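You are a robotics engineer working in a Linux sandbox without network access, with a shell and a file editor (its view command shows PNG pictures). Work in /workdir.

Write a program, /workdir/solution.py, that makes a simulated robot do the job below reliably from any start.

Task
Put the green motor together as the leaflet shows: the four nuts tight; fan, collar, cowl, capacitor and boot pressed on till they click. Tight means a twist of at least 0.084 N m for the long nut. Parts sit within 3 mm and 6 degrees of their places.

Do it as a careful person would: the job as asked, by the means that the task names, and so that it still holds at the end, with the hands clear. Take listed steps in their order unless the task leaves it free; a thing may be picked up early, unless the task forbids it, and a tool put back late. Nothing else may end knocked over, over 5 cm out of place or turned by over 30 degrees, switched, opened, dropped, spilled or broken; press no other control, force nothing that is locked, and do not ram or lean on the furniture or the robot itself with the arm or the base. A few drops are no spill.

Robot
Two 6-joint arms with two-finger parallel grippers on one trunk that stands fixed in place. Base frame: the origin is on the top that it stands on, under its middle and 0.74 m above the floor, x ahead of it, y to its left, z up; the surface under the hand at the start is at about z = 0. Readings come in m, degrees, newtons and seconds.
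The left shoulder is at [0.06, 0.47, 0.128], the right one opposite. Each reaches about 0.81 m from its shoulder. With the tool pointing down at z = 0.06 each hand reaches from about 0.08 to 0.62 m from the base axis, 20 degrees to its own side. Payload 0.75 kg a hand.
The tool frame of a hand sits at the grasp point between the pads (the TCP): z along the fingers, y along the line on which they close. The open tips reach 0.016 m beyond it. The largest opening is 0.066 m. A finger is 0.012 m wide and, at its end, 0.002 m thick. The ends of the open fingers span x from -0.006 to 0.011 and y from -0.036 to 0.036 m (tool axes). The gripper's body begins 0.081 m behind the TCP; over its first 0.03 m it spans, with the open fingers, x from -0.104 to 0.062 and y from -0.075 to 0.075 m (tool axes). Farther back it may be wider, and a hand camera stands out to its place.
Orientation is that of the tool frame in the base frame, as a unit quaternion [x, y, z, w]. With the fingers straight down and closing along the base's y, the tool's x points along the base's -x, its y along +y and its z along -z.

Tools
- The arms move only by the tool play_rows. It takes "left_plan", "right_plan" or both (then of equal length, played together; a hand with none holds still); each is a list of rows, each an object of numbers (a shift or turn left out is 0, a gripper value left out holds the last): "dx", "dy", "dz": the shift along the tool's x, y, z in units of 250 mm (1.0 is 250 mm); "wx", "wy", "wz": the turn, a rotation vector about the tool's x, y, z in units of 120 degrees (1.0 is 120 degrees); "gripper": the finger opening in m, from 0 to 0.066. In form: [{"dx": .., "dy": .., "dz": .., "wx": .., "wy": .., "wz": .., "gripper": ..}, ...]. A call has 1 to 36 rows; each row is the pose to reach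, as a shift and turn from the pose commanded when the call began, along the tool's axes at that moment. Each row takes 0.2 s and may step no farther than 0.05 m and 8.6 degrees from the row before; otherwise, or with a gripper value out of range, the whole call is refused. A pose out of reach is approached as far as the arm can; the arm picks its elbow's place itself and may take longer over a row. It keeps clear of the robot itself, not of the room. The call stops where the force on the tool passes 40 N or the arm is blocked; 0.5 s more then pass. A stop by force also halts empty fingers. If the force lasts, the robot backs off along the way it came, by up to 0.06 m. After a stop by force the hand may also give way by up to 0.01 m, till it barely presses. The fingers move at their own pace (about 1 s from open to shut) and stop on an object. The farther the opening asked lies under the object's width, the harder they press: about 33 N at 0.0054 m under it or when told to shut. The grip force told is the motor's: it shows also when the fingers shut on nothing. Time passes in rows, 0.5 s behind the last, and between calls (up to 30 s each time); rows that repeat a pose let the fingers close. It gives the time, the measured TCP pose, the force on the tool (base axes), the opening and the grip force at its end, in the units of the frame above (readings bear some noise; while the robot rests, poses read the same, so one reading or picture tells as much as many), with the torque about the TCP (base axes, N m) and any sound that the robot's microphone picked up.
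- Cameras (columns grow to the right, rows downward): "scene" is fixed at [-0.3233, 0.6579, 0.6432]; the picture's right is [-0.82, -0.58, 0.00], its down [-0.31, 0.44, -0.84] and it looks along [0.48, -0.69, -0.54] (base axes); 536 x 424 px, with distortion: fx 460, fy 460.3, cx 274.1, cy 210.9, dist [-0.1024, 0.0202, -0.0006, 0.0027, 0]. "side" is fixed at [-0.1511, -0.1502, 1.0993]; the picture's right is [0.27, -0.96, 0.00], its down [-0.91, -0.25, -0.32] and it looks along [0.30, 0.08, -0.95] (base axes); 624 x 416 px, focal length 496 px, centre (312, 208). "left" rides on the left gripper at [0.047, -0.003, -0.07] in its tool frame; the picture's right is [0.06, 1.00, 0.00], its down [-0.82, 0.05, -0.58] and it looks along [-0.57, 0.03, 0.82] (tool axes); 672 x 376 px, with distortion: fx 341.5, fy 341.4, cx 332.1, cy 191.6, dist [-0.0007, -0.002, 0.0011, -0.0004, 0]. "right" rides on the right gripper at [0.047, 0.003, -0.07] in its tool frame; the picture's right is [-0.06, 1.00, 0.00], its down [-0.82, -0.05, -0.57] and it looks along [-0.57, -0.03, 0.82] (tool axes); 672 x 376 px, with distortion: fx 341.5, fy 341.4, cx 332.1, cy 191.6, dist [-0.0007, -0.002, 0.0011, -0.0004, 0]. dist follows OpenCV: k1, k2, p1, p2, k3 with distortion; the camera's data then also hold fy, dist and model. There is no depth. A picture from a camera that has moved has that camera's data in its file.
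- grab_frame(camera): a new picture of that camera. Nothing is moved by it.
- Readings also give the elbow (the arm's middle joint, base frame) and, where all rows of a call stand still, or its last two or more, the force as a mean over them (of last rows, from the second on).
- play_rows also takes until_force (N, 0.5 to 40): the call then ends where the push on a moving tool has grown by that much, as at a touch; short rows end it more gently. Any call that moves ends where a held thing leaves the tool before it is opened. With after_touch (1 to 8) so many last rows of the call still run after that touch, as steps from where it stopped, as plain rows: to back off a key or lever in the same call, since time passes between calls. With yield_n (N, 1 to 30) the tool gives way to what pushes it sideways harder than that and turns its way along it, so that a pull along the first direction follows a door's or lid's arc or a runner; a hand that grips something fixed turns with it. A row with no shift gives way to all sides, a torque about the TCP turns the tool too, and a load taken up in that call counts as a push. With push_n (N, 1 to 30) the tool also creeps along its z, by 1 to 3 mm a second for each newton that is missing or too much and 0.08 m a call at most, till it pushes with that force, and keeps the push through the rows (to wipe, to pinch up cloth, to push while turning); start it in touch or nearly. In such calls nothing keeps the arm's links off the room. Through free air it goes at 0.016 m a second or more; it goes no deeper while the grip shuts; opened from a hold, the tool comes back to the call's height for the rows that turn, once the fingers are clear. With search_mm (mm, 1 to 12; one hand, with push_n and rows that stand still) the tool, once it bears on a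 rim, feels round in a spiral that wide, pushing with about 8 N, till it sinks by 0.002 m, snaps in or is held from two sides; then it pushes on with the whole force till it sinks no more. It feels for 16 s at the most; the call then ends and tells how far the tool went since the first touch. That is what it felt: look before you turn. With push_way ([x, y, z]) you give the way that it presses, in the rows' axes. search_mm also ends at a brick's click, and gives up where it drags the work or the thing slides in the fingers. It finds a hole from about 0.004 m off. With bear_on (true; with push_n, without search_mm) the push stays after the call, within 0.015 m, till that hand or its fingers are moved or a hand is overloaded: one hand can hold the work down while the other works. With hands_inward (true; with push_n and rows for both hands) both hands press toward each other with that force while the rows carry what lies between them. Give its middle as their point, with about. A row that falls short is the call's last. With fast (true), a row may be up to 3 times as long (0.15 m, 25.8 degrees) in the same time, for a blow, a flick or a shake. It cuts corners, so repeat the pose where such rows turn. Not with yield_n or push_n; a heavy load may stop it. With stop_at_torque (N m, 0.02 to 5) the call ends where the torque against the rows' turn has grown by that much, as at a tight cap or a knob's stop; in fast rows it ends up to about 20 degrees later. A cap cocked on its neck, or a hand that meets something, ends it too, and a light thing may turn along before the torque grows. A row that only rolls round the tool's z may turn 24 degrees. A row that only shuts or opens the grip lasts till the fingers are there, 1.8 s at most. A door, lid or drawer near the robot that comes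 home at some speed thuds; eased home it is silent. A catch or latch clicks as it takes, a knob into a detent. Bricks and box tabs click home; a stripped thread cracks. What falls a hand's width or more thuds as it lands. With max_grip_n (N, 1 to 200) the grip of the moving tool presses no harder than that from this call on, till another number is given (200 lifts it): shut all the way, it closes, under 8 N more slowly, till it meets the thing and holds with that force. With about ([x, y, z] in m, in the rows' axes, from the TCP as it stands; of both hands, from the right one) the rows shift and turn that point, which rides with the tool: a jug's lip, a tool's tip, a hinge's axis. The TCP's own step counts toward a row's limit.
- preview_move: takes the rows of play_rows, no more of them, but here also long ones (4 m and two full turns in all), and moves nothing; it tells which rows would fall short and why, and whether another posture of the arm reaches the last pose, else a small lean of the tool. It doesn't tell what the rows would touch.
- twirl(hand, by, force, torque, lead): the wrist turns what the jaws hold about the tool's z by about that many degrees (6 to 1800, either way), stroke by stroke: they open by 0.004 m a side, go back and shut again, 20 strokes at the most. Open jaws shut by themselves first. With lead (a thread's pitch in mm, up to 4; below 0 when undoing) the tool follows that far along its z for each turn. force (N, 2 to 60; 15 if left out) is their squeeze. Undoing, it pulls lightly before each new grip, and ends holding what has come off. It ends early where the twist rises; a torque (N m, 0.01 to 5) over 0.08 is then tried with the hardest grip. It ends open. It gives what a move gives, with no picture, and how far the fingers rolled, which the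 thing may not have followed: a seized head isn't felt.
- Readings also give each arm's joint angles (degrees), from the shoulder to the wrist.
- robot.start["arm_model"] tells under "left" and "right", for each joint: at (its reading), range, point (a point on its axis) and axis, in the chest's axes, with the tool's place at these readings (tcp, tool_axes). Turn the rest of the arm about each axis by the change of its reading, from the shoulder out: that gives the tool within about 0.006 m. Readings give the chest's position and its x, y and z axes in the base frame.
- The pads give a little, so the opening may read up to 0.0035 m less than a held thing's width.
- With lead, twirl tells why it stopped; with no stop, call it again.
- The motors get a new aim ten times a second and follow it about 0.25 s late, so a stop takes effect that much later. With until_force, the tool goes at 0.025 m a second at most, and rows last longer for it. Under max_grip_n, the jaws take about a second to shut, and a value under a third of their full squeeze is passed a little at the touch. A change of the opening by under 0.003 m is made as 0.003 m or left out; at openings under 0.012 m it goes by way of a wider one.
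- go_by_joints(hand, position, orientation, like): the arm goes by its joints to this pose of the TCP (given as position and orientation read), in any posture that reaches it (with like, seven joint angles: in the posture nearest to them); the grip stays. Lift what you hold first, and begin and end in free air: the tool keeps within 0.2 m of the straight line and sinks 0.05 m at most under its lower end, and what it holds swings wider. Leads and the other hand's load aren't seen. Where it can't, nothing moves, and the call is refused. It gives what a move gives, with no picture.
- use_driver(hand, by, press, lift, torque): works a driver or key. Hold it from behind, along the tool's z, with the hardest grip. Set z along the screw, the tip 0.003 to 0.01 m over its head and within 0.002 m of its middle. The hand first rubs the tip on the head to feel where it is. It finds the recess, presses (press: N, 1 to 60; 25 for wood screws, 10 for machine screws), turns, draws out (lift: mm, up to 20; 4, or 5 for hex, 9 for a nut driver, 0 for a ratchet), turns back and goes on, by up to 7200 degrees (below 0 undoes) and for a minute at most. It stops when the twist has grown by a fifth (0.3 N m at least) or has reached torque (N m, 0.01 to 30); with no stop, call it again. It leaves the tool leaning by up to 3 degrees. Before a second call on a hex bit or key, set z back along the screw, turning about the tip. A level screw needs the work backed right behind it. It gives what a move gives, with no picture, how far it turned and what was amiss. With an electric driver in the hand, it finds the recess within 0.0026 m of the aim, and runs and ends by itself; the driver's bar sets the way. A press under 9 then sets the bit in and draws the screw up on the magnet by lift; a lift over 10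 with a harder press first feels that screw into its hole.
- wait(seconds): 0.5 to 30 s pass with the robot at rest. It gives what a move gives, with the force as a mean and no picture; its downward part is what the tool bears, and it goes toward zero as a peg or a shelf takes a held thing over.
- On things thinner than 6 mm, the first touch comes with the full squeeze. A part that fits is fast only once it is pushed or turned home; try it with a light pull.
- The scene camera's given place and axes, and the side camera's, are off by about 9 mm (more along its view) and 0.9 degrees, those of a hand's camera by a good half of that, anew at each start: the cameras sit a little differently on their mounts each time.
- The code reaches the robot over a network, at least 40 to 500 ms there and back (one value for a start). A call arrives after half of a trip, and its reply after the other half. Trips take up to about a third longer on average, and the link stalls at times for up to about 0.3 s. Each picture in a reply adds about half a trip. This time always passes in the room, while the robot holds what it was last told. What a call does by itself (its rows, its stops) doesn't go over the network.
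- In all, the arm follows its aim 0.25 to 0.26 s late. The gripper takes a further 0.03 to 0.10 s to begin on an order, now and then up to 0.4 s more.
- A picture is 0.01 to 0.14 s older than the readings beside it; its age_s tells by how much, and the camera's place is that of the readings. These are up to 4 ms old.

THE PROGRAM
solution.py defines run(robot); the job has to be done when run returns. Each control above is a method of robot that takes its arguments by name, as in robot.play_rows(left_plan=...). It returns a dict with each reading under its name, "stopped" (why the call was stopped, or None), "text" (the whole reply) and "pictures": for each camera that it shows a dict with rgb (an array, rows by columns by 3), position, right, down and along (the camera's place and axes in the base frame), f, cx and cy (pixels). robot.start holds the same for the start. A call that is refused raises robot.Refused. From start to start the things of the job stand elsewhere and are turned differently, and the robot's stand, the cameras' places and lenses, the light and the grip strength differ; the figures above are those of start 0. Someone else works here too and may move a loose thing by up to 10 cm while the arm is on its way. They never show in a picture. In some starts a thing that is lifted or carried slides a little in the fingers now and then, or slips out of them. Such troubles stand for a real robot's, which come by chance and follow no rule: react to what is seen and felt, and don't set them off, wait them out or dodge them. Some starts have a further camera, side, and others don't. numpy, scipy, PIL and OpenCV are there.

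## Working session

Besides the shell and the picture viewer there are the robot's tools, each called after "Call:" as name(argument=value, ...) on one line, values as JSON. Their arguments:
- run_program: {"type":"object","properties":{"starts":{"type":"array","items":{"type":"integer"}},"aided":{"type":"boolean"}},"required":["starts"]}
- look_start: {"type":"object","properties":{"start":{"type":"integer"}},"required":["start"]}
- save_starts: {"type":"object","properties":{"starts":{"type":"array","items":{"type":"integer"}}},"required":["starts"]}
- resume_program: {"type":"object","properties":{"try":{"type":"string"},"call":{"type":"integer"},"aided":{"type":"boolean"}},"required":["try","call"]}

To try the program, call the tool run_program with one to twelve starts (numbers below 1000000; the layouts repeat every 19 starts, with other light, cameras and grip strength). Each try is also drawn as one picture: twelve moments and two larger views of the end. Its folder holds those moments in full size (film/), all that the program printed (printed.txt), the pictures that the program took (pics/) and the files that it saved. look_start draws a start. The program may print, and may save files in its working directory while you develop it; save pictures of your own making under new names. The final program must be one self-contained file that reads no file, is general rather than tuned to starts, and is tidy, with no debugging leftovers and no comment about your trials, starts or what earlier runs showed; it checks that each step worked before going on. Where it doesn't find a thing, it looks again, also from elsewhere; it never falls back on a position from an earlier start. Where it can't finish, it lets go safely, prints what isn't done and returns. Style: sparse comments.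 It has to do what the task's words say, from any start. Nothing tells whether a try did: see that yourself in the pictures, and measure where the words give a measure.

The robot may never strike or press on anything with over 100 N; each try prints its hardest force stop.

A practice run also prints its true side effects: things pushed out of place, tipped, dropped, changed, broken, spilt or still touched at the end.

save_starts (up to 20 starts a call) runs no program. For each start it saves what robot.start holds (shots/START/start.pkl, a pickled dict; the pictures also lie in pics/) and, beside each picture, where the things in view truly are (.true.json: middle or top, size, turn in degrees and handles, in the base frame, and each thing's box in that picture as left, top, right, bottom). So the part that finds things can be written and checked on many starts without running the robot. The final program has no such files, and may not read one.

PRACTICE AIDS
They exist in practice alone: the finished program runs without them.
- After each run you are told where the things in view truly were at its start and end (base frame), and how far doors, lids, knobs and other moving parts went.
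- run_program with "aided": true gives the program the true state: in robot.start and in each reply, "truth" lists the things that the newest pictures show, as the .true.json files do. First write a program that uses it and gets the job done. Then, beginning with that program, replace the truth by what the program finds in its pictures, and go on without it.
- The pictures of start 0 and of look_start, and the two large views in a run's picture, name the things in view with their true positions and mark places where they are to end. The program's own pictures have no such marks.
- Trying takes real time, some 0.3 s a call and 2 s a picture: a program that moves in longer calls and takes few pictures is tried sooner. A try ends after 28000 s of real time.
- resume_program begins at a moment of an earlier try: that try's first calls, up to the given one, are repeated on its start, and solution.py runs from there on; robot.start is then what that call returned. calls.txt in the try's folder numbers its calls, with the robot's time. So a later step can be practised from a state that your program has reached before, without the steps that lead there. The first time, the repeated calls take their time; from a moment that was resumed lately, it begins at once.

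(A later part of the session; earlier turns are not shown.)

```bash
cd /workdir; wc -l src/*.py; ls runs | tail -5; cat /tmp/mem.py; cat /tmp/mem2.py
```

```text
   177 src/a_base.py
   178 src/b_shapes.py
   145 src/c_parts.py
   253 src/d_view.py
   258 src/e_world.py
   295 src/f_arm.py
   295 src/g_scene.py
   279 src/h_hand.py
   370 src/i_job.py
    83 src/z_dev.py
  2333 total
018_start5
018_start6
018_start7
018_start8
018_start9
import sys,pickle,resource
sys.path.insert(0,'/workdir/dev')
from replay import program,Played
import replay
def records(run,n=27):
    f=open(f'/workdir/runs/{run}/rec.pkl','rb'); return [pickle.load(f) for _ in range(n)]
replay.records=records
rss=lambda: resource.getrusage(resource.RUSAGE_SELF).ru_maxrss//1024
g=program({},'/tmp/rp'); print('loaded',rss()); P=Played('018_start6'); g['run'](P); print('after survey',rss())
import sys,pickle,resource
sys.path.insert(0,'/workdir/dev')
from replay import program,Played
import replay
def records(run,n=27):
    f=open(f'/workdir/runs/{run}/rec.pkl','rb'); return [pickle.load(f) for _ in range(n)]
replay.records=records
rss=lambda: resource.getrusage(resource.RUSAGE_SELF).ru_maxrss//1024
g=program({},'/tmp/rp'); last=[0]
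def wrap(o,n):
    f=getattr(o,n) if not isinstance(o,dict) else o[n]
    def w(*a,**k):
        r=f(*a,**k)
        if rss()>last[0]+4: last[0]=rss(); print(n,rss(),now())
        return r
    o.__setitem__(n,w) if isinstance(o,dict) else setattr(o,n,w)
wrap(g,'search'); wrap(g,'locate'); wrap(g['World'],'candidates'); wrap(g['Bench'],'find_leaflet'); wrap(g['Bench'],'study'); wrap(g['Bench'],'travel'); wrap(g,'note_view')
P=Played('018_start6'); g['run'](P); print('after survey',rss(),now())
```

```bash
cd /workdir; cat src/a_base.py src/b_shapes.py src/c_parts.py
```

```text
"""Puts the green motor together with two arms and their hand cameras.

Lengths are in mm and angles in degrees; poses are 4 x 4 matrices in the base frame.
"""
import copy
import heapq
import itertools
from contextlib import contextmanager, suppress
from functools import cached_property, lru_cache

import cv2
import numpy as np
from scipy.spatial import ConvexHull, cKDTree
from scipy.spatial.transform import Rotation

cv2.setNumThreads(1)
norm = np.linalg.norm
UP = np.array([0.0, 0.0, 1.0])
SIDES = ("left", "right")


class Trouble(Exception):
    """A step that could not be done."""


# ---------------------------------------------------------------- geometry

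def unit(v):
    v = np.asarray(v, float)
    return v / np.maximum(norm(v, axis=-1, keepdims=True), 1e-12)


def turn(vector):
    return cv2.Rodrigues(np.radians(np.asarray(vector, float)))[0]


def turn_of(matrix):
    return np.degrees(Rotation.from_matrix(matrix).as_rotvec())


def rx(angle):
    c, s = np.cos(np.radians(angle)), np.sin(np.radians(angle))
    return np.array([[1, 0, 0], [0, c, -s], [0, s, c]])


def ry(angle):
    c, s = np.cos(np.radians(angle)), np.sin(np.radians(angle))
    return np.array([[c, 0, s], [0, 1, 0], [-s, 0, c]])


def rz(angle):
    c, s = np.cos(np.radians(angle)), np.sin(np.radians(angle))
    return np.array([[c, -s, 0], [s, c, 0], [0, 0, 1]])


def pose(place=(0, 0, 0), axes=None):
    matrix = np.eye(4)
    matrix[:3, 3] = place
    if axes is not None:
        matrix[:3, :3] = axes
    return matrix


def inverse(matrix):
    return pose(-matrix[:3, :3].T @ matrix[:3, 3], matrix[:3, :3].T)


def carry(matrix, points):
    return np.asarray(points, float) @ matrix[:3, :3].T + matrix[:3, 3]


def shifted(matrix, by):
    return pose(matrix[:3, 3] + by, matrix[:3, :3])


def nudged(matrix, step):
    """The pose after a shift and a turn, both in its own axes."""
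    return matrix @ pose(step[:3], turn(step[3:]))


def step_between(start, end):
    relative = inverse(start) @ end
    return np.r_[relative[:3, 3], turn_of(relative[:3, :3])]


def cross_matrix(v):
    return np.array([[0, -v[2], v[1]], [v[2], 0, -v[0]], [-v[1], v[0], 0]])


def transfer(matrix):
    """Maps a small step in a frame's axes to the same motion in its parent's axes."""
    axes = matrix[:3, :3]
    out = np.zeros((6, 6))
    out[:3, :3] = out[3:, 3:] = axes
    out[:3, 3:] = np.radians(cross_matrix(matrix[:3, 3]) @ axes)
    return out


def heading(v):
    return np.degrees(np.arctan2(v[1], v[0]))


def wrap(angle, period=360.0):
    return (angle + period / 2) % period - period / 2


def lean_of(matrix):
    return np.degrees(np.arccos(np.clip(matrix[2, 2], -1, 1)))


def around(radius, angles, z=0.0):
    a = np.radians(np.asarray(angles, float))
    return np.stack([radius * np.cos(a), radius * np.sin(a), z + 0 * a], -1)


# ---------------------------------------------------------------- kinematics

UPPER_ARM = np.array([59.55, 0.0, 300.0])
FOREARM = 300.0
HAND = 199.7
LIMITS = np.array([[-175, 175], [-104, 70], [2, 178], [-175, 175], [-105, 126], [-175, 175.0]])
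TOOL_AXES = np.array([[0.0, 0, 1], [0, 1, 0], [-1, 0, 0]])
DOWN = np.diag([-1.0, 1.0, -1.0])


class Chain:
    """The joints of one arm."""

    def __init__(self, shoulder, mirrored):
        self.shoulder = np.asarray(shoulder, float)
        self.sign = -1.0 if mirrored else 1.0

    def frames(self, q):
        m = self.sign
        waist = rz(m * q[0])
        elbow = self.shoulder + waist @ ry(q[1]) @ UPPER_ARM
        forearm = waist @ ry(q[1] + q[2] - 90)
        wrist = elbow + FOREARM * forearm[:, 0]
        hand = forearm @ rx(m * q[3]) @ ry(q[4])
        tool = pose(wrist + HAND * hand[:, 0], hand @ rx(m * q[5]) @ TOOL_AXES)
        points = np.array([self.shoulder, self.shoulder, elbow, wrist, wrist, wrist])
        axes = np.array([m * UP, waist[:, 1], waist[:, 1], m * forearm[:, 0], hand[:, 1], m * hand[:, 0]])
        return tool, points, axes

    def tool(self, q):
        return self.frames(q)[0]

    def jacobian(self, q):
        """Shift and turn of the tool, in base axes, for one degree of each joint."""
        tool, points, axes = self.frames(q)
        return np.hstack([np.radians(np.cross(axes, tool[:3, 3] - points)), axes]).T

    def moments(self, q, load=0.0):
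        """What gravity asks of each joint, in N m, with that many kg in the hand."""
        tool, points, axes = self.frames(q)
        out = np.zeros(6)
        for mass, place, count in ((0.9, points[2], 2), (1.1, points[3], 3), (0.5 + load, tool[:3, 3], 6)):
            lever = place - points[:count]
            out[:count] += 9.81e-3 * mass * (lever[:, 0] * axes[:count, 1] - lever[:, 1] * axes[:count, 0])
        return out

    def joints(self, tool):
        """Elbow-up joint angles for a pose; beyond its reach the arm is just stretched."""
        wrist = tool[:3, 3] - HAND * tool[:3, 2] - self.shoulder
        upper = norm(UPPER_ARM)
        span = np.clip(norm(wrist), 20.0, upper + FOREARM - 1e-6)
        rise = np.degrees(np.arctan2(wrist[2], norm(wrist[:2])))
        a = np.degrees(np.arccos((upper ** 2 + span ** 2 - FOREARM ** 2) / (2 * upper * span)))
        b = np.degrees(np.arccos((FOREARM ** 2 + span ** 2 - upper ** 2) / (2 * FOREARM * span)))
        waist = heading(wrist)
        lift = 90 - rise - a - heading(UPPER_ARM[[2, 0]])
        rest = (rz(waist) @ ry(b - rise)).T @ tool[:3, :3] @ TOOL_AXES.T
        bend = np.degrees(np.arccos(np.clip(rest[0, 0], -1, 1)))
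        twist = heading([-rest[2, 0], rest[1, 0]])
        roll = heading([rest[0, 2], rest[0, 1]])
        m = self.sign
        return np.array([m * waist, lift, b - rise - lift + 90, m * twist, bend, m * roll])


# ---------------------------------------------------------------- shapes

class Lathe:
    """A turned solid. The profile runs from below outward, up and back inward.

    Corners that carry a third value show as a line even where they are no outline.
    """

    def __init__(self, *profile, at=(0, 0), seen=True):
        self.at = np.array([at[0], at[1], 0.0])
        self.corners = np.array([p[:2] for p in profile], float)
        self.sharp = np.array([len(p) > 2 for p in profile])
        self.runs = np.roll(self.corners, -1, 0) - self.corners
        self.normals = unit(self.runs[:, ::-1] * [1, -1])
        self.hull = np.vstack([around(r, range(0, 360, 15), z) for r, z in self.corners]) + self.at
        self.seen = seen

    def lines(self, eye, gap):
        """Points, tangents and outward directions of what the eye would see as lines."""
        eye = eye - self.at
        found = []
        for i, (r, z) in enumerate(self.corners):
            before, after = self.normals[i - 1], self.normals[i]
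            if r > 0:
                angles = np.linspace(0, 360, int(np.clip(2 * np.pi * r / gap, 14, 90)), endpoint=False)
                out = around(1, angles)
                facing = [n[0] * (out @ eye - r) + n[1] * (eye[2] - z) > 0 for n in (before, after)]
                keep = facing[0] | facing[1] if self.sharp[i] else facing[0] ^ facing[1]
                middle = unit(before + after)
                found.append([(r * out + z * UP)[keep], around(1, angles + 90)[keep],
                              (middle[0] * out + middle[1] * UP)[keep]])
            length = norm(self.runs[i])
            if after[0] > 0.2 and length > 1.2 * gap:
                cosine = (r - after[1] * (eye[2] - z) / after[0]) / max(norm(eye[:2]), 1e-6)
                if abs(cosine) < 1:
                    count = int(min(length / gap, 24))
                    along = self.corners[i] + np.outer((np.arange(count) + 0.5) / count, self.runs[i])
                    for way in (-1, 1):
                        out = around(1, heading(eye) + way * np.degrees(np.arccos(cosine)))
                        basis = np.array([out, UP])
                        found.append([along @ basis, np.tile(unit(self.runs[i]) @ basis, (count, 1)),
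                                      np.tile(after @ basis, (count, 1))])
        points, tangents, outward = (np.vstack(column) for column in zip(*found))
        return points + self.at, tangents, outward

    def hides(self, points, eye):
        p, d = (points - self.at)[:, None], (eye - points)[:, None]
        (r, z), (dr, dz) = self.corners.T, self.runs.T
        dz = np.where(dz == 0, 1e-3, dz)
        u, v = (p[..., 2] - z) / dz, d[..., 2] / dz
        r0, r1 = r + u * dr, v * dr
        a = (d[..., :2] ** 2).sum(-1) - r1 ** 2
        b = (d[..., :2] * p[..., :2]).sum(-1) - r0 * r1
        square = b * b - a * ((p[..., :2] ** 2).sum(-1) - r0 ** 2)
        hit = np.zeros(square.shape, bool)
        for way in (-1, 1):
            t = (way * np.sqrt(np.abs(square)) - b) / np.where(a == 0, 1e-9, a)
            hit |= (square > 0) & (t > 0) & (t < 1) & (np.abs(u + t * v - 0.5) <= 0.5)
        return hit.any(1)

    def skin(self, gap):
        rings = []
        for corner, run in zip(self.corners, self.runs):
            for share in np.linspace(0, 1, int(norm(run) / gap) + 1, endpoint=False):
                r, z = corner + share * run
                rings.append(around(r, np.linspace(0, 360, int(6.3 * r / gap) + 3, endpoint=False), z))
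        return np.vstack(rings) + self.at


class Block:
    """A convex solid, given by its corners."""

    def __init__(self, corners, seen=True):
        hull = ConvexHull(np.asarray(corners, float))
        self.corners = hull.points[hull.vertices]
        self.faces = hull.points[hull.simplices]
        self.planes = np.unique(hull.equations.round(6), axis=0)
        share = np.linspace(0, 1, 12)[:, None, None, None]
        self.hull = (share * self.faces + (1 - share) * np.roll(self.faces, 1, 1)).reshape(-1, 3)
        self.edges = []
        for i, neighbours in enumerate(hull.neighbors):
            for k, j in enumerate(neighbours):
                if j > i and hull.equations[i, :3] @ hull.equations[j, :3] < 0.999:
                    ends = hull.points[np.delete(hull.simplices[i], k)]
                    self.edges.append((ends, hull.equations[[i, j]]))
        self.seen = seen

    def lines(self, eye, gap):
        found = [[np.zeros((0, 3))] * 3]
        for (start, end), planes in self.edges:
            if (planes[:, :3] @ eye + planes[:, 3] > 0).any():
                count = int(min(norm(end - start) / gap, 24))
                share = (np.arange(count) + 1) / (count + 1)
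                found.append([start + np.outer(share, end - start), np.tile(unit(end - start), (count, 1)),
                              np.tile(unit(planes[:, :3].sum(0)), (count, 1))])
        return tuple(np.vstack(column) for column in zip(*found))

    def hides(self, points, eye):
        height = points @ self.planes[:, :3].T + self.planes[:, 3]
        slope = (eye - points) @ self.planes[:, :3].T
        t = -height / np.where(slope == 0, 1e-9, slope)
        return np.where(slope < 0, t, 0).max(1).clip(0) < np.where(slope >= 0, t, 1).min(1).clip(None, 1)

    def skin(self, gap):
        points = []
        for a, b, c in self.faces:
            count = int(max(norm(a - b), norm(b - c), norm(c - a)) / gap) + 1
            u, v = np.triu_indices(count + 1)
            points.append(a + np.outer(v / count, b - a) + np.outer(u / count, c - b))
        return np.vstack(points)

    def distance(self, points):
        return (self.planes[:, :3] @ points.T + self.planes[:, 3:]).max(0)


class Wire:
    """Straight lines that hide nothing."""
    seen = True

    def __init__(self, corners, pairs):
        share = np.linspace(0.08, 0.85, 12)
        self.points = np.vstack([corners[a] + np.outer(share, corners[b] - corners[a]) for a, b in pairs])
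        self.tangents = np.repeat([unit(corners[b] - corners[a]) for a, b in pairs], len(share), 0)
        self.outward = unit(self.points - corners.mean(0))

    def lines(self, eye, gap):
        return self.points, self.tangents, self.outward

    def hides(self, points, eye):
        return np.zeros(len(points), bool)


class Turned:
    """A solid in another pose."""

    def __init__(self, solid, place):
        self.solid, self.place, self.back = solid, place, inverse(place)
        self.seen, self.hull = solid.seen, carry(place, solid.hull)

    def lines(self, eye, gap):
        points, tangents, outward = self.solid.lines(carry(self.back, eye), gap)
        return carry(self.place, points), tangents @ self.back[:3, :3], outward @ self.back[:3, :3]

    def hides(self, points, eye):
        return self.solid.hides(carry(self.back, points), carry(self.back, eye))

    def skin(self, gap):
        return carry(self.place, self.solid.skin(gap))


def prism(corners, low, high, seen=True):
    return Block([(x, y, z) for x, y, *_ in corners for z in (low, high)], seen)


def box(half_x, half_y, low, high, seen=True):
    return prism([(a * half_x, b * half_y) for a in (-1, 1) for b in (-1, 1)], low, high, seen)


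def outline(solids, eye, gap):
    """The lines of these solids that they do not hide themselves."""
    found = [s.lines(eye, gap) for s in solids if s.seen]
    points, tangents, outward = (np.vstack(column) for column in zip(*found))
    keep = ~hidden(solids, points + 0.15 * outward, eye)
    return points[keep], tangents[keep], outward[keep]


def hidden(solids, points, eye):
    out = np.zeros(len(points), bool)
    for solid in solids:
        out |= solid.hides(points, eye)
    return out


def cloud(solids, gap):
    points = np.vstack([solid.skin(gap) for solid in solids])
    return points[np.unique(np.rint(points / (0.7 * gap)), axis=0, return_index=True)[1]]


# ---------------------------------------------------------------- the hand and the parts

SHARP = 1
PAD = 3.5
TIP = 16.0
STUD_RADIUS = 56.0
STUD_ANGLES = (45, 135, 225, 315)
STUD_TOP = 125.5
RIM_TOP = 105.5
CUP_RADIUS = 73.0
CUP_TOP = 73.3
CUP_FLOOR = 54.0
ROTOR_HOME = 14.0
SHAFT_TOP = 179.0


@lru_cache
def fingers(width):
    """What the two fingers fill at this opening, in the tool's frame."""
    blade = [(-1.6, 0, 16), (8.8, 0, 16), (-1.6, 2, 16), (8.8, 2, 16), (17, 4, -30), (17, 23.5, -30),
             (-20.2, 5.1, -35), (-20.2, 24, -35)]
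    root = [(x, y, z) for x in (-22, 18) for y, z in ((5, -30), (24, -30), (42, -66), (42, -81), (5, -81))]
    return [Block([(x, way * (y + width / 2), z) for x, y, z in part]) for part in (blade, root) for way in (-1, 1)]


def finger_edges(width):
    """Thin slices whose outlines are those of the fingers' ends."""
    face = [(8.8, 0, 16), (-1.6, 0, 16), (15.2, 18.4, -20), (-20.2, 5.1, -35)]
    return [Wire(np.array(face) * [1, way, 1] + [0, way * width / 2, 0], ((0, 1), (0, 2), (1, 3))) for way in (-1, 1)]


def cuboid(xs, ys, zs):
    return Block(list(itertools.product(xs, ys, zs)))


BODY = [cuboid((-34, 34), (-76, 76), (-130, -81)), cuboid((0, 70), (-26, 26), (-111, -62)),
        cuboid((-110, 0), (-36, 36), (-180, -84)), cuboid((-45, 62), (-55, 55), (-235, -110))]
MAST = [Lathe((0, 0), (50, 0), (50, 46), (43, 48), (43, 72), (35, 75), (35, 120), (0, 120)),
        Block([p + c for p in around(28, range(0, 360, 45)) for c in ([0, 0, 100], [-160, 0, 565])])]
PEDESTAL = [Lathe((0, 0), (105, 0), (105, 8), (70, 10), (70, 85), (58, 88), (58, 165), (0, 165))]


class Kind:
    """A sort of thing, with its origin under its middle.

    paint lists coloured bands as (colour, inner radius, outer radius, height); width is what the
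    fingers close on, tips the height at which their ends do it, and period the turn after which
    it looks the same (0 if it is round).
    """

    def __init__(self, name, solids, paint, width=0.0, tips=0.0, period=0, mass=0.0, gap=6.0, pad=PAD, squeeze=200):
        self.name, self.solids, self.paint, self.width, self.tips = name, solids, paint, width, tips
        self.period, self.mass, self.pad, self.squeeze = period, mass, pad, squeeze
        self.spots = [(colour, np.vstack([around(r, range(0, 360, 24), z) for r in np.linspace(inner, outer, 3)]))
                      for colour, inner, outer, z in paint]
        self.cloud = cloud(solids, gap)
        self.height = self.cloud[:, 2].max()
        self.radius = norm(self.cloud[:, :2], axis=1).max()
        self.middle = (self.cloud.min(0) + self.cloud.max(0)) / 2
        self.size = norm(self.cloud - self.middle, axis=1).max()
        self.base, self.lying, self.hold = self, None, 0.0


class Lying(Kind):
    """A part on its side, with its top toward x. centre and hold are heights on the upright part."""

    def __init__(self, base, colour, level, centre, hold=None, width=None, period=180):
        self.turned = pose((-centre, 0, level), ry(90))
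        super().__init__(base.name, [Turned(solid, self.turned) for solid in base.solids],
                         [(colour, 0, 0.6 * min(level, centre), 1.9 * level)], width or base.width,
                         level - 1 - level / 8, period, base.mass, squeeze=base.squeeze)
        self.base, base.lying, self.hold = base, self, (hold or centre) - centre


def lug(angle, start, half, low, high):
    corners = np.array([(x, y, 0) for x in (start, STUD_RADIUS - 2) for y in (-half, half)])
    return prism(corners @ rz(angle).T, low, high + 0.3, seen=False)


def housing_solids():
    solids = [Lathe((23.1, 30), (45.3, 30), (45.3, RIM_TOP, SHARP), (40.1, RIM_TOP, SHARP), (40.1, 94.8),
                    (23.1, 94.8, SHARP)),
              Lathe((0, 6), (36, 6), (36, 28), (50, 28), (50, 99), (46, 99), (46, 92), (22, 92), (22, 34), (0, 34),
                    seen=False),
              Lathe((28, 94), (38, 94), (38, 104), (28, 104), seen=False),
              box(67.5, 67.5, 0, 6.2)]
    for angle in STUD_ANGLES:
        at = around(STUD_RADIUS, angle)
        solids.append(Lathe((0, RIM_TOP), (3, RIM_TOP), (3, STUD_TOP - 0.6), (2.4, STUD_TOP), (0, STUD_TOP), at=at))
        solids.append(Lathe((0, 28), (7, 28), (7, 38), (3, 38), (3, 97), (7, 97), (7, RIM_TOP), (0, RIM_TOP),
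                            at=at, seen=False))
        solids.append(lug(angle, 43, 6.5, 97, RIM_TOP))
    return solids


def shield_solids():
    solids = [Lathe((13, 0), (44.9, 0), (44.9, 8.4, SHARP), (40.8, 8.4), (40.8, 12.8, SHARP), (39.8, 13.8),
                    (37, 13.8, SHARP), (37, 9), (18.8, 9), (18.8, 23.2, SHARP), (18, 24), (5.9, 24, SHARP),
                    (5.9, 18.2), (13, 18.2))]
    for angle in STUD_ANGLES:
        solids.append(Lathe((3.55, 0), (7.85, 0), (7.85, 8.3, SHARP), (7.35, 8.8), (3.55, 8.8, SHARP),
                            at=around(STUD_RADIUS, angle)))
        solids.append(lug(angle, 42, 6.5, 0, 8.4))
    return solids


HOUSING = Kind("housing", housing_solids(), [("copper", 29, 36, 104), ("green", 41.5, 44, RIM_TOP)], period=90)
CUP = Kind("cup", [Lathe((0, 48.3), (18.8, 48.3), (18.8, CUP_TOP, SHARP), (15.7, CUP_TOP, SHARP), (15.7, CUP_FLOOR),
                         (0, CUP_FLOOR))], [])
BLOCK = Kind("block", [box(36, 36, 0, 29.5)], [("wood", 16, 33, 29.5)], period=90)
LEAFLET = Kind("leaflet", [Block([(x, y, z) for y in (-210, 210) for x, z in ((0, 0), (135, 265), (138, 263), (3, 0))]),
                           prism([(3, -210), (3, 210), (193, -210), (193, 210)], 0, 2)], [], gap=14)
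ROTOR = Kind("rotor", [Lathe((0, 0), (5, 0), (5, 21), (13, 21), (13, 29), (7, 29), (7, 31), (19.7, 31),
                             (22.5, 36.5, SHARP), (22.5, 78.5, SHARP), (19.7, 84.3, SHARP), (7, 84.3),
                             (7, 91.5, SHARP), (5, 91.5), (5, 164), (4, 165), (0, 165))],
             [("grey", 9, 18, 84.3)], 10, 115, mass=0.8)
SLINGER = Kind("slinger", [Lathe((6.2, 0), (15, 0), (15, 5.35), (12.4, 8), (6.5, 8), (5.2, 6.8, SHARP), (5.2, 0.8))],
               [("white", 8.3, 12, 8)], 30, 2)
BEARING = Kind("bearing", [Lathe((5.9, 0), (13, 0), (13, 7.15, SHARP), (12.15, 8), (10.95, 7.5, SHARP),
                                 (7.4, 7.5, SHARP), (6.4, 8), (5.35, 6.95, SHARP), (5.35, 0.15))],
               [("pink", 8.3, 9.8, 7.6), ("grey", 11.8, 12.2, 8)], 26, 2)
SHIELD = Kind("end shield", shield_solids(), [("green", 8, 17, 24), ("green", 21, 35, 9)], 37.5, 15, period=90, mass=0.1)
NUT = Kind("nut", [prism(around(7.68, range(30, 390, 60)), 0, 14.2),
                   Lathe((3, 0), (3.5, 0), (3.5, 14.19), (3, 14.3, SHARP))], [("steel", 4.2, 5.6, 14)], 13, 6.5, period=60, pad=0.5)
SEAL = Kind("dust seal", [Lathe((5.4, 0), (9.15, 0), (10, 0.85), (10, 7.15), (9.15, 8, SHARP), (5.85, 8),
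                                (5.45, 6.7, SHARP))], [("black", 6.5, 8.8, 8)], 20, 2)
SPACER = Kind("spacer", [Lathe((5.6, 0), (7.95, 0), (7.95, 7.8, SHARP), (7.75, 8), (6.05, 8, SHARP), (5.6, 7.3))],
              [("brass", 6.1, 7.4, 8)], 16, 2)
FAN = Kind("fan", [Lathe((5.2, 0), (37, 0), (37, 2.4), (11, 2.4), (11, 22, SHARP), (5.2, 22, SHARP))],
           [("yellow", 13, 34, 2.4)], 22, 13)
COLLAR = Kind("collar", [Lathe((5.3, 0), (8.5, 0), (8.5, 8.5), (8, 9), (6.15, 9, SHARP), (5.3, 8.3))],
              [("red", 6.2, 7.8, 9)], 17, 2.5)
COWL = Kind("cowl", [Lathe((42.5, 0), (44, 0), (44, 50), (43, 50.8), (41.7, 50.8, SHARP), (41.7, 45.8), (0, 45.8),
                           (0, 44.8), (42.5, 44.8)),
                     Lathe((0, 49.4), (22, 49.4), (22, 67.3), (21, 68.5), (0, 68.5))],
            [("black", 23, 41, 49.5)], 44, 57, mass=0.08)
CAPACITOR = Kind("capacitor", [Lathe((0, 0), (15, 0), (15, 54.3, SHARP), (13.3, 56), (0, 56))],
                 [("white", 0, 12, 56)], 30, 42, mass=0.05)
BOOT = Kind("boot", [Lathe((0, 0), (18, 0), (18, 13.3, SHARP), (16.3, 15), (0, 15))], [("blue", 0, 15, 15)], 36, 5, squeeze=8)
LYING = (Lying(NUT, "steel", 6.65, 7.1, width=15), Lying(SLINGER, "white", 15, 3, period=360),
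         Lying(BEARING, "steel", 13, 4), Lying(SEAL, "black", 10, 4), Lying(SPACER, "brass", 8, 4),
         Lying(COLLAR, "red", 8.5, 4.5), Lying(CAPACITOR, "white", 15, 28, 38, period=360),
         Lying(BOOT, "blue", 18, 7.5, period=360), Lying(ROTOR, "black", 22.5, 58, 122, period=360))
```

```bash
cd /workdir; cat src/d_view.py
```

```text
# ---------------------------------------------------------------- pictures

BENCH_TINT = np.array([0.95, 1.0, 1.05])
# hue, its tolerance, and the ramps of saturation and brightness
COLOURS = {"copper": (20, 8, (0.3, 0.5), (0.3, 0.5)), "green": (147, 22, (0.14, 0.24), (0.2, 0.4)),
           "wood": (30, 7, (0.2, 0.3), (0.5, 0.7)), "yellow": (50, 9, (0.2, 0.38), (0.9, 1.2)),
           "brass": (45, 12, (0.06, 0.2), (0.4, 0.6)), "red": (2, 10, (0.25, 0.4), (0.7, 1.0)),
           "pink": (2, 16, (0.08, 0.2), (0.6, 0.9)), "blue": (220, 12, (0.28, 0.42), (0.7, 1.0)),
           "white": (0, 180, (0.3, 0.2), (1.15, 1.35)), "black": (0, 180, (0.5, 0.35), (0.92, 0.72)),
           "steel": (0, 180, (0.3, 0.18), (0.95, 1.25)), "grey": (0, 180, (0.35, 0.25), (0.5, 0.7))}


def on_bench(points):
    return (np.abs(points[..., 0] - 170) < 310) & (np.abs(points[..., 1]) < 480)


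class View:
    """One picture with its lens. Points are given in the camera's own frame."""

    def __init__(self, picture):
        self.rgb = np.asarray(picture["rgb"])
        self.image = cv2.GaussianBlur(self.rgb.astype(np.float32), (0, 0), 0.7)
        self.size = np.array(self.rgb.shape[1::-1])
        self.focal = np.array([picture["f"], picture.get("fy", picture["f"])], float)
        self.centre = np.array([picture["cx"], picture["cy"]], float)
        self.lens = np.array(picture.get("dist", [0] * 5), float)
        axes = np.array([picture["right"], picture["down"], picture["along"]], float).T
        self.told = pose(1000 * np.asarray(picture["position"]), Rotation.from_matrix(axes).as_matrix())
        self.camera = self.told
        self.screens, self.clutter = [], []

    def bend(self, flat):
        x, y = flat[..., 0], flat[..., 1]
        k1, k2, p1, p2, k3 = self.lens
        r = np.minimum(x * x + y * y, 2.0)
        gain = 1 + r * (k1 + r * (k2 + r * k3))
        return np.stack([x * gain + 2 * p1 * x * y + p2 * (r + 2 * x * x),
                         y * gain + p1 * (r + 2 * y * y) + 2 * p2 * x * y], -1)

    def project(self, points):
        return self.bend(points[..., :2] / np.maximum(points[..., 2:], 1e-3)) * self.focal + self.centre

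    def pixels(self, points):
        """Where points of the base frame show."""
        return self.project(carry(inverse(self.camera), points))

    def rays(self, pixels):
        bent = (np.asarray(pixels, float) - self.centre) / self.focal
        flat = bent
        for _ in range(6):
            flat = flat + bent - self.bend(flat)
        return unit(np.concatenate([flat, np.ones_like(flat[..., :1])], -1)) @ self.camera[:3, :3].T

    def on_level(self, pixels, z):
        rays, eye = self.rays(pixels), self.camera[:3, 3]
        return eye + rays * (z - eye[2]) / np.minimum(rays[..., 2:], -1e-3)

    def inside(self, pixels, margin=3):
        return ((pixels > margin) & (pixels < self.size - 1 - margin)).all(-1)

    def sample(self, pixels):
        grid = np.asarray(pixels, np.float32)
        grid = grid[None] if grid.ndim == 2 else grid
        values = cv2.remap(self.image, grid[..., 0], grid[..., 1], cv2.INTER_LINEAR, borderMode=cv2.BORDER_REPLICATE)
        return values.reshape(np.shape(pixels)[:-1] + (3,))

    @property
    @lru_cache(1)
    def gaps(self):
        """For twelve directions, each pixel's distance from the nearest edge that runs that way."""
        grey = self.image.mean(-1, keepdims=True)
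        layers = np.dstack([grey, 1.4 * (self.image - grey)])
        dx, dy = cv2.Sobel(layers, -1, 1, 0), cv2.Sobel(layers, -1, 0, 1)
        best = (dx ** 2 + dy ** 2).argmax(-1)[..., None]
        slope = np.concatenate([np.take_along_axis(d, best, -1) for d in (dx, dy)], -1)
        lines = cv2.Canny(slope[..., 0].astype(np.int16), slope[..., 1].astype(np.int16), 20, 36, L2gradient=True) > 0
        bins = [direction_bins(slope, shift) for shift in (-1, 0, 1)]
        return np.array([cv2.distanceTransform(np.uint8(~(lines & np.any([b == k for b in bins], 0))), cv2.DIST_L2, 3)
                         for k in range(12)])

    def cover(self, shapes, margin=0):
        """The pixels that these shapes, placed in the camera's frame, may cover."""
        mask = np.zeros(self.rgb.shape[:2], np.uint8)
        for solids, place in shapes:
            for solid in solids:
                points = carry(place, solid.hull)
                points = points[points[:, 2] > 0.25 * norm(points, axis=1)]
                if len(points) > 2:
                    cv2.fillConvexPoly(mask, cv2.convexHull(np.rint(self.project(points)).astype(np.int32)), 1)
        return cv2.dilate(mask, np.ones((2 * margin + 1,) * 2)) > 0

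    @cached_property
    def tones(self):
        """Hue, saturation and brightness, taken against the bench top."""
        rows, columns = np.mgrid[:self.size[1], :self.size[0]].astype(np.float32)
        grid = np.dstack([columns, rows])[4::8, 4::8]
        floor = self.on_level(grid, 0)
        bare = ~self.cover(self.screens, 4)[4::8, 4::8] & on_bench(floor)
        values = self.image[4::8, 4::8] + 1
        bare &= np.ptp(values, axis=-1) < 0.3 * values.max(-1)
        bare &= ~self.cover(self.clutter)[4::8, 4::8]
        if bare.sum() < 40:
            bare[:] = True
        values = np.log(values[bare])
        x, y = columns / self.size[0] - 0.5, rows / self.size[0] - 0.3
        terms = np.dstack([1 + 0 * x, x, y, x * x, x * y, y * y])
        known, level = terms[4::8, 4::8][bare], values.mean(1)
        base, surface = np.median(level), np.zeros(6)
        for _ in range(5):
            weight = 1 / (1 + ((level - base - known @ surface) / 0.07) ** 2) ** 2
            surface = np.linalg.solve(known.T @ (weight[:, None] * known) + 0.1 * np.eye(6),
                                      known.T @ (weight * (level - base)))
        cast = np.average(values - level[:, None], 0, weight) - np.log(BENCH_TINT)
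        plain = self.image / np.exp((base + (terms @ surface).clip(-0.3, 0.3))[..., None] + cast)
        return cv2.split(cv2.cvtColor(plain.astype(np.float32), cv2.COLOR_RGB2HSV))

    @lru_cache(12)
    def colour(self, name):
        """How well each pixel suits a colour, from 0 to 1."""
        hue, saturation, brightness = self.tones
        middle, width, (s0, s1), (b0, b1) = COLOURS[name]
        return ramp(np.abs(wrap(hue - middle)), width + 6, width) * ramp(saturation, s0, s1) * ramp(brightness, b0, b1)

    def edges(self, pixels, normals, reach, pitch=0.5):
        """Offsets along the normals at which the colour changes across them, and how strongly."""
        half = int(np.ceil(reach / pitch)) + 2
        steps = pitch * np.arange(-half, half + 1)
        line = pixels[:, None] + steps[None, :, None] * normals[:, None]
        beside = (normals[:, ::-1] * [1, -1])[:, None]
        one, middle, other = (self.sample(line + k * beside) for k in (-1, 0, 1))
        profile = (one + middle + other) / 3
        across = contrast((profile[:, 2:] - profile[:, :-2]) / (2 * pitch))
        strength = np.sqrt(np.maximum(across - 2 * contrast((one - other)[:, 1:-1] / 2), 0))
        low, mid, high = across[:, :-2] ** 0.5, across[:, 1:-1] ** 0.5, across[:, 2:] ** 0.5
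        peak = (mid > low) & (mid >= high) & (strength[:, 1:-1] > 1.5)
        offsets = steps[2:-2] + 0.5 * pitch * (low - high) / np.minimum(low - 2 * mid + high, -1e-6)
        return np.where(peak, offsets, 0), np.where(peak, strength[:, 1:-1], 0)

    def trace(self, solids, place, others=(), spacing=3.5):
        """The visible lines of a shape: its own points, their pixels and the outward normals there."""
        eye = inverse(place)[:3, 3]
        points, tangents, outward = outline(solids, eye, spacing * norm(eye) / self.focal[0])
        seen = carry(place, points)
        pixels = self.project(seen)
        along = unit(self.project(carry(place, points + 0.1 * tangents)) - pixels)
        normals = along[:, ::-1] * [1, -1]
        side = ((self.project(carry(place, points + 0.1 * outward)) - pixels) * normals).sum(1)
        normals *= np.where(side < 0, -1, 1)[:, None]
        keep = self.inside(pixels) & (seen[:, 2] > 10)
        keep[keep] = ~screened(others, carry(place, points + 0.15 * outward)[keep])
        return points[keep], pixels[keep], normals[keep], keep.mean()


def direction_bins(normals, shift=0.0):
    return np.rint(np.arctan2(normals[..., 1], normals[..., 0]) * 12 / np.pi + shift).astype(int) % 12


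def ramp(value, low, high):
    return np.clip((value - low) / (high - low), 0, 1)


def contrast(change):
    grey = change.mean(-1)
    return grey ** 2 + 2 * ((change - grey[..., None]) ** 2).sum(-1)


def screened(others, points):
    """Which points of the camera's frame lie behind these shapes."""
    out = np.zeros(len(points), bool)
    for solids, place in others:
        back = inverse(place)
        out |= hidden(solids, carry(back, points), back[:3, 3])
    return out


class Fit:
    """A shape fitted to the edges of a picture.

    place is its pose in the camera's frame; spread is the covariance of a step in its own axes.
    """

    def __init__(self, view, solids, place, spread, reach=4.0, others=(), start=None):
        self.view, self.solids, self.others = view, solids, others
        self.guess, self.place = place, place if start is None else start
        self.score, self.count, self.share, self.swell = 0.0, 0, 0.0, 0.0
        prior = np.zeros((7, 7))
        prior[:6, :6] = np.linalg.inv(spread + 1e-6 * np.eye(6))
        prior[6, 6] = 0.25 ** -2
        while self.settle(prior, reach) and reach > 1.6:
            reach = max(1.6, 0.6 * reach)

    def settle(self, prior, reach):
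        points, pixels, normals, self.share = self.view.trace(self.solids, self.place, self.others)
        self.points, self.count = points, len(points)
        if self.count < 10:
            self.score = 0.0
            return False
        offsets, strength = self.view.edges(pixels, normals, reach + 1)
        merit = strength / (strength + 8)
        slopes = np.array([((self.view.project(carry(nudged(self.place, n), points)) - pixels) * normals).sum(1)
                           for n in np.eye(6) * 0.05]).T / 0.05
        slopes = np.c_[slopes, np.ones(self.count)]
        start = np.r_[step_between(self.guess, self.place), 0]
        step = np.r_[np.zeros(6), self.swell]
        worth = min(1.0, 40 / self.count) / 0.5 ** 2
        for width in reach * np.array([0.7, 0.6, 0.5, 0.45, 0.45]):
            miss = offsets - (slopes @ step)[:, None]
            likely = merit * np.exp(-0.5 * (miss / width) ** 2)
            best = np.arange(self.count), likely.argmax(1)
            weight = worth * likely[best] / (likely[best] + 0.15)
            normal = slopes.T @ (weight[:, None] * slopes)
            pull = slopes.T @ (weight * offsets[best])
            step = np.linalg.solve(normal + prior, pull - prior @ start)
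        self.hits = (np.abs(offsets[best] - slopes @ step) < 0.9) & (strength[best] > 2)
        self.score = float(np.mean(np.where(self.hits, strength[best] / (strength[best] + 1), 0)))
        self.place, self.swell = nudged(self.place, step[:6]), step[6]
        pull = pull - normal[:, :6] @ step[:6]
        gain = normal[:6, 6] / (normal[6, 6] + prior[6, 6])
        self.information = normal[:6, :6] - np.outer(gain, normal[6, :6])
        self.pull = pull[:6] - gain * pull[6]
        return True


def search(view, solids, place, spread, others=(), paint=None, count=500):
    """Samples poses round a doubtful one; gives the merit and the pose that suits edges and colours best."""
    points, pixels, normals, _ = view.trace(solids, place, others, spacing=4.0)
    if len(points) < 8:
        return 0.0, place
    random = np.random.default_rng(0)
    chosen = random.permutation(len(points))[:160]
    points, pixels, bins = points[chosen], pixels[chosen], direction_bins(normals[chosen])

    def shown(steps, points):
        moved = points + steps[:, None, :3] + np.cross(np.radians(steps[:, None, 3:]), points)
        where = np.rint(view.project(carry(place, moved))).astype(int).clip(0, view.size - 1)
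        return where[..., 1], where[..., 0]

    slopes = np.array([(view.project(carry(nudged(place, n), points)) - pixels).ravel() for n in 0.05 * np.eye(6)])
    stiffness = slopes @ slopes.T / 0.05 ** 2 / len(points)
    prior = np.linalg.inv(spread + 1e-6 * np.eye(6))
    doubt = np.sqrt(np.trace(stiffness @ spread))
    steps = random.normal(size=(4 * count, 6)) @ np.linalg.cholesky(spread + 1e-6 * np.eye(6)).T
    for width in np.geomspace(np.clip(doubt / 4, 1.5, 6), 1.0, 3 + int(min(doubt / 4, 5))):
        merit = np.exp(-0.5 * (view.gaps[(bins, *shown(steps, points))] / width) ** 2).sum(1) / (len(points) + 4)
        for colour, spots in paint or ():
            merit += 0.6 * view.colour(colour)[shown(steps, spots)].mean(1) / len(paint)
        merit -= 0.004 * ((steps @ prior) * steps).sum(1)
        best = steps[np.argsort(-merit)[:count // 20]]
        scatter = np.linalg.cholesky(np.linalg.inv(4 * prior + stiffness / (0.7 * width) ** 2))
        steps = np.vstack([best, np.repeat(best, 20, 0) + random.normal(size=(20 * len(best), 6)) @ scatter.T])
    return merit.max(), nudged(place, best[0])
```

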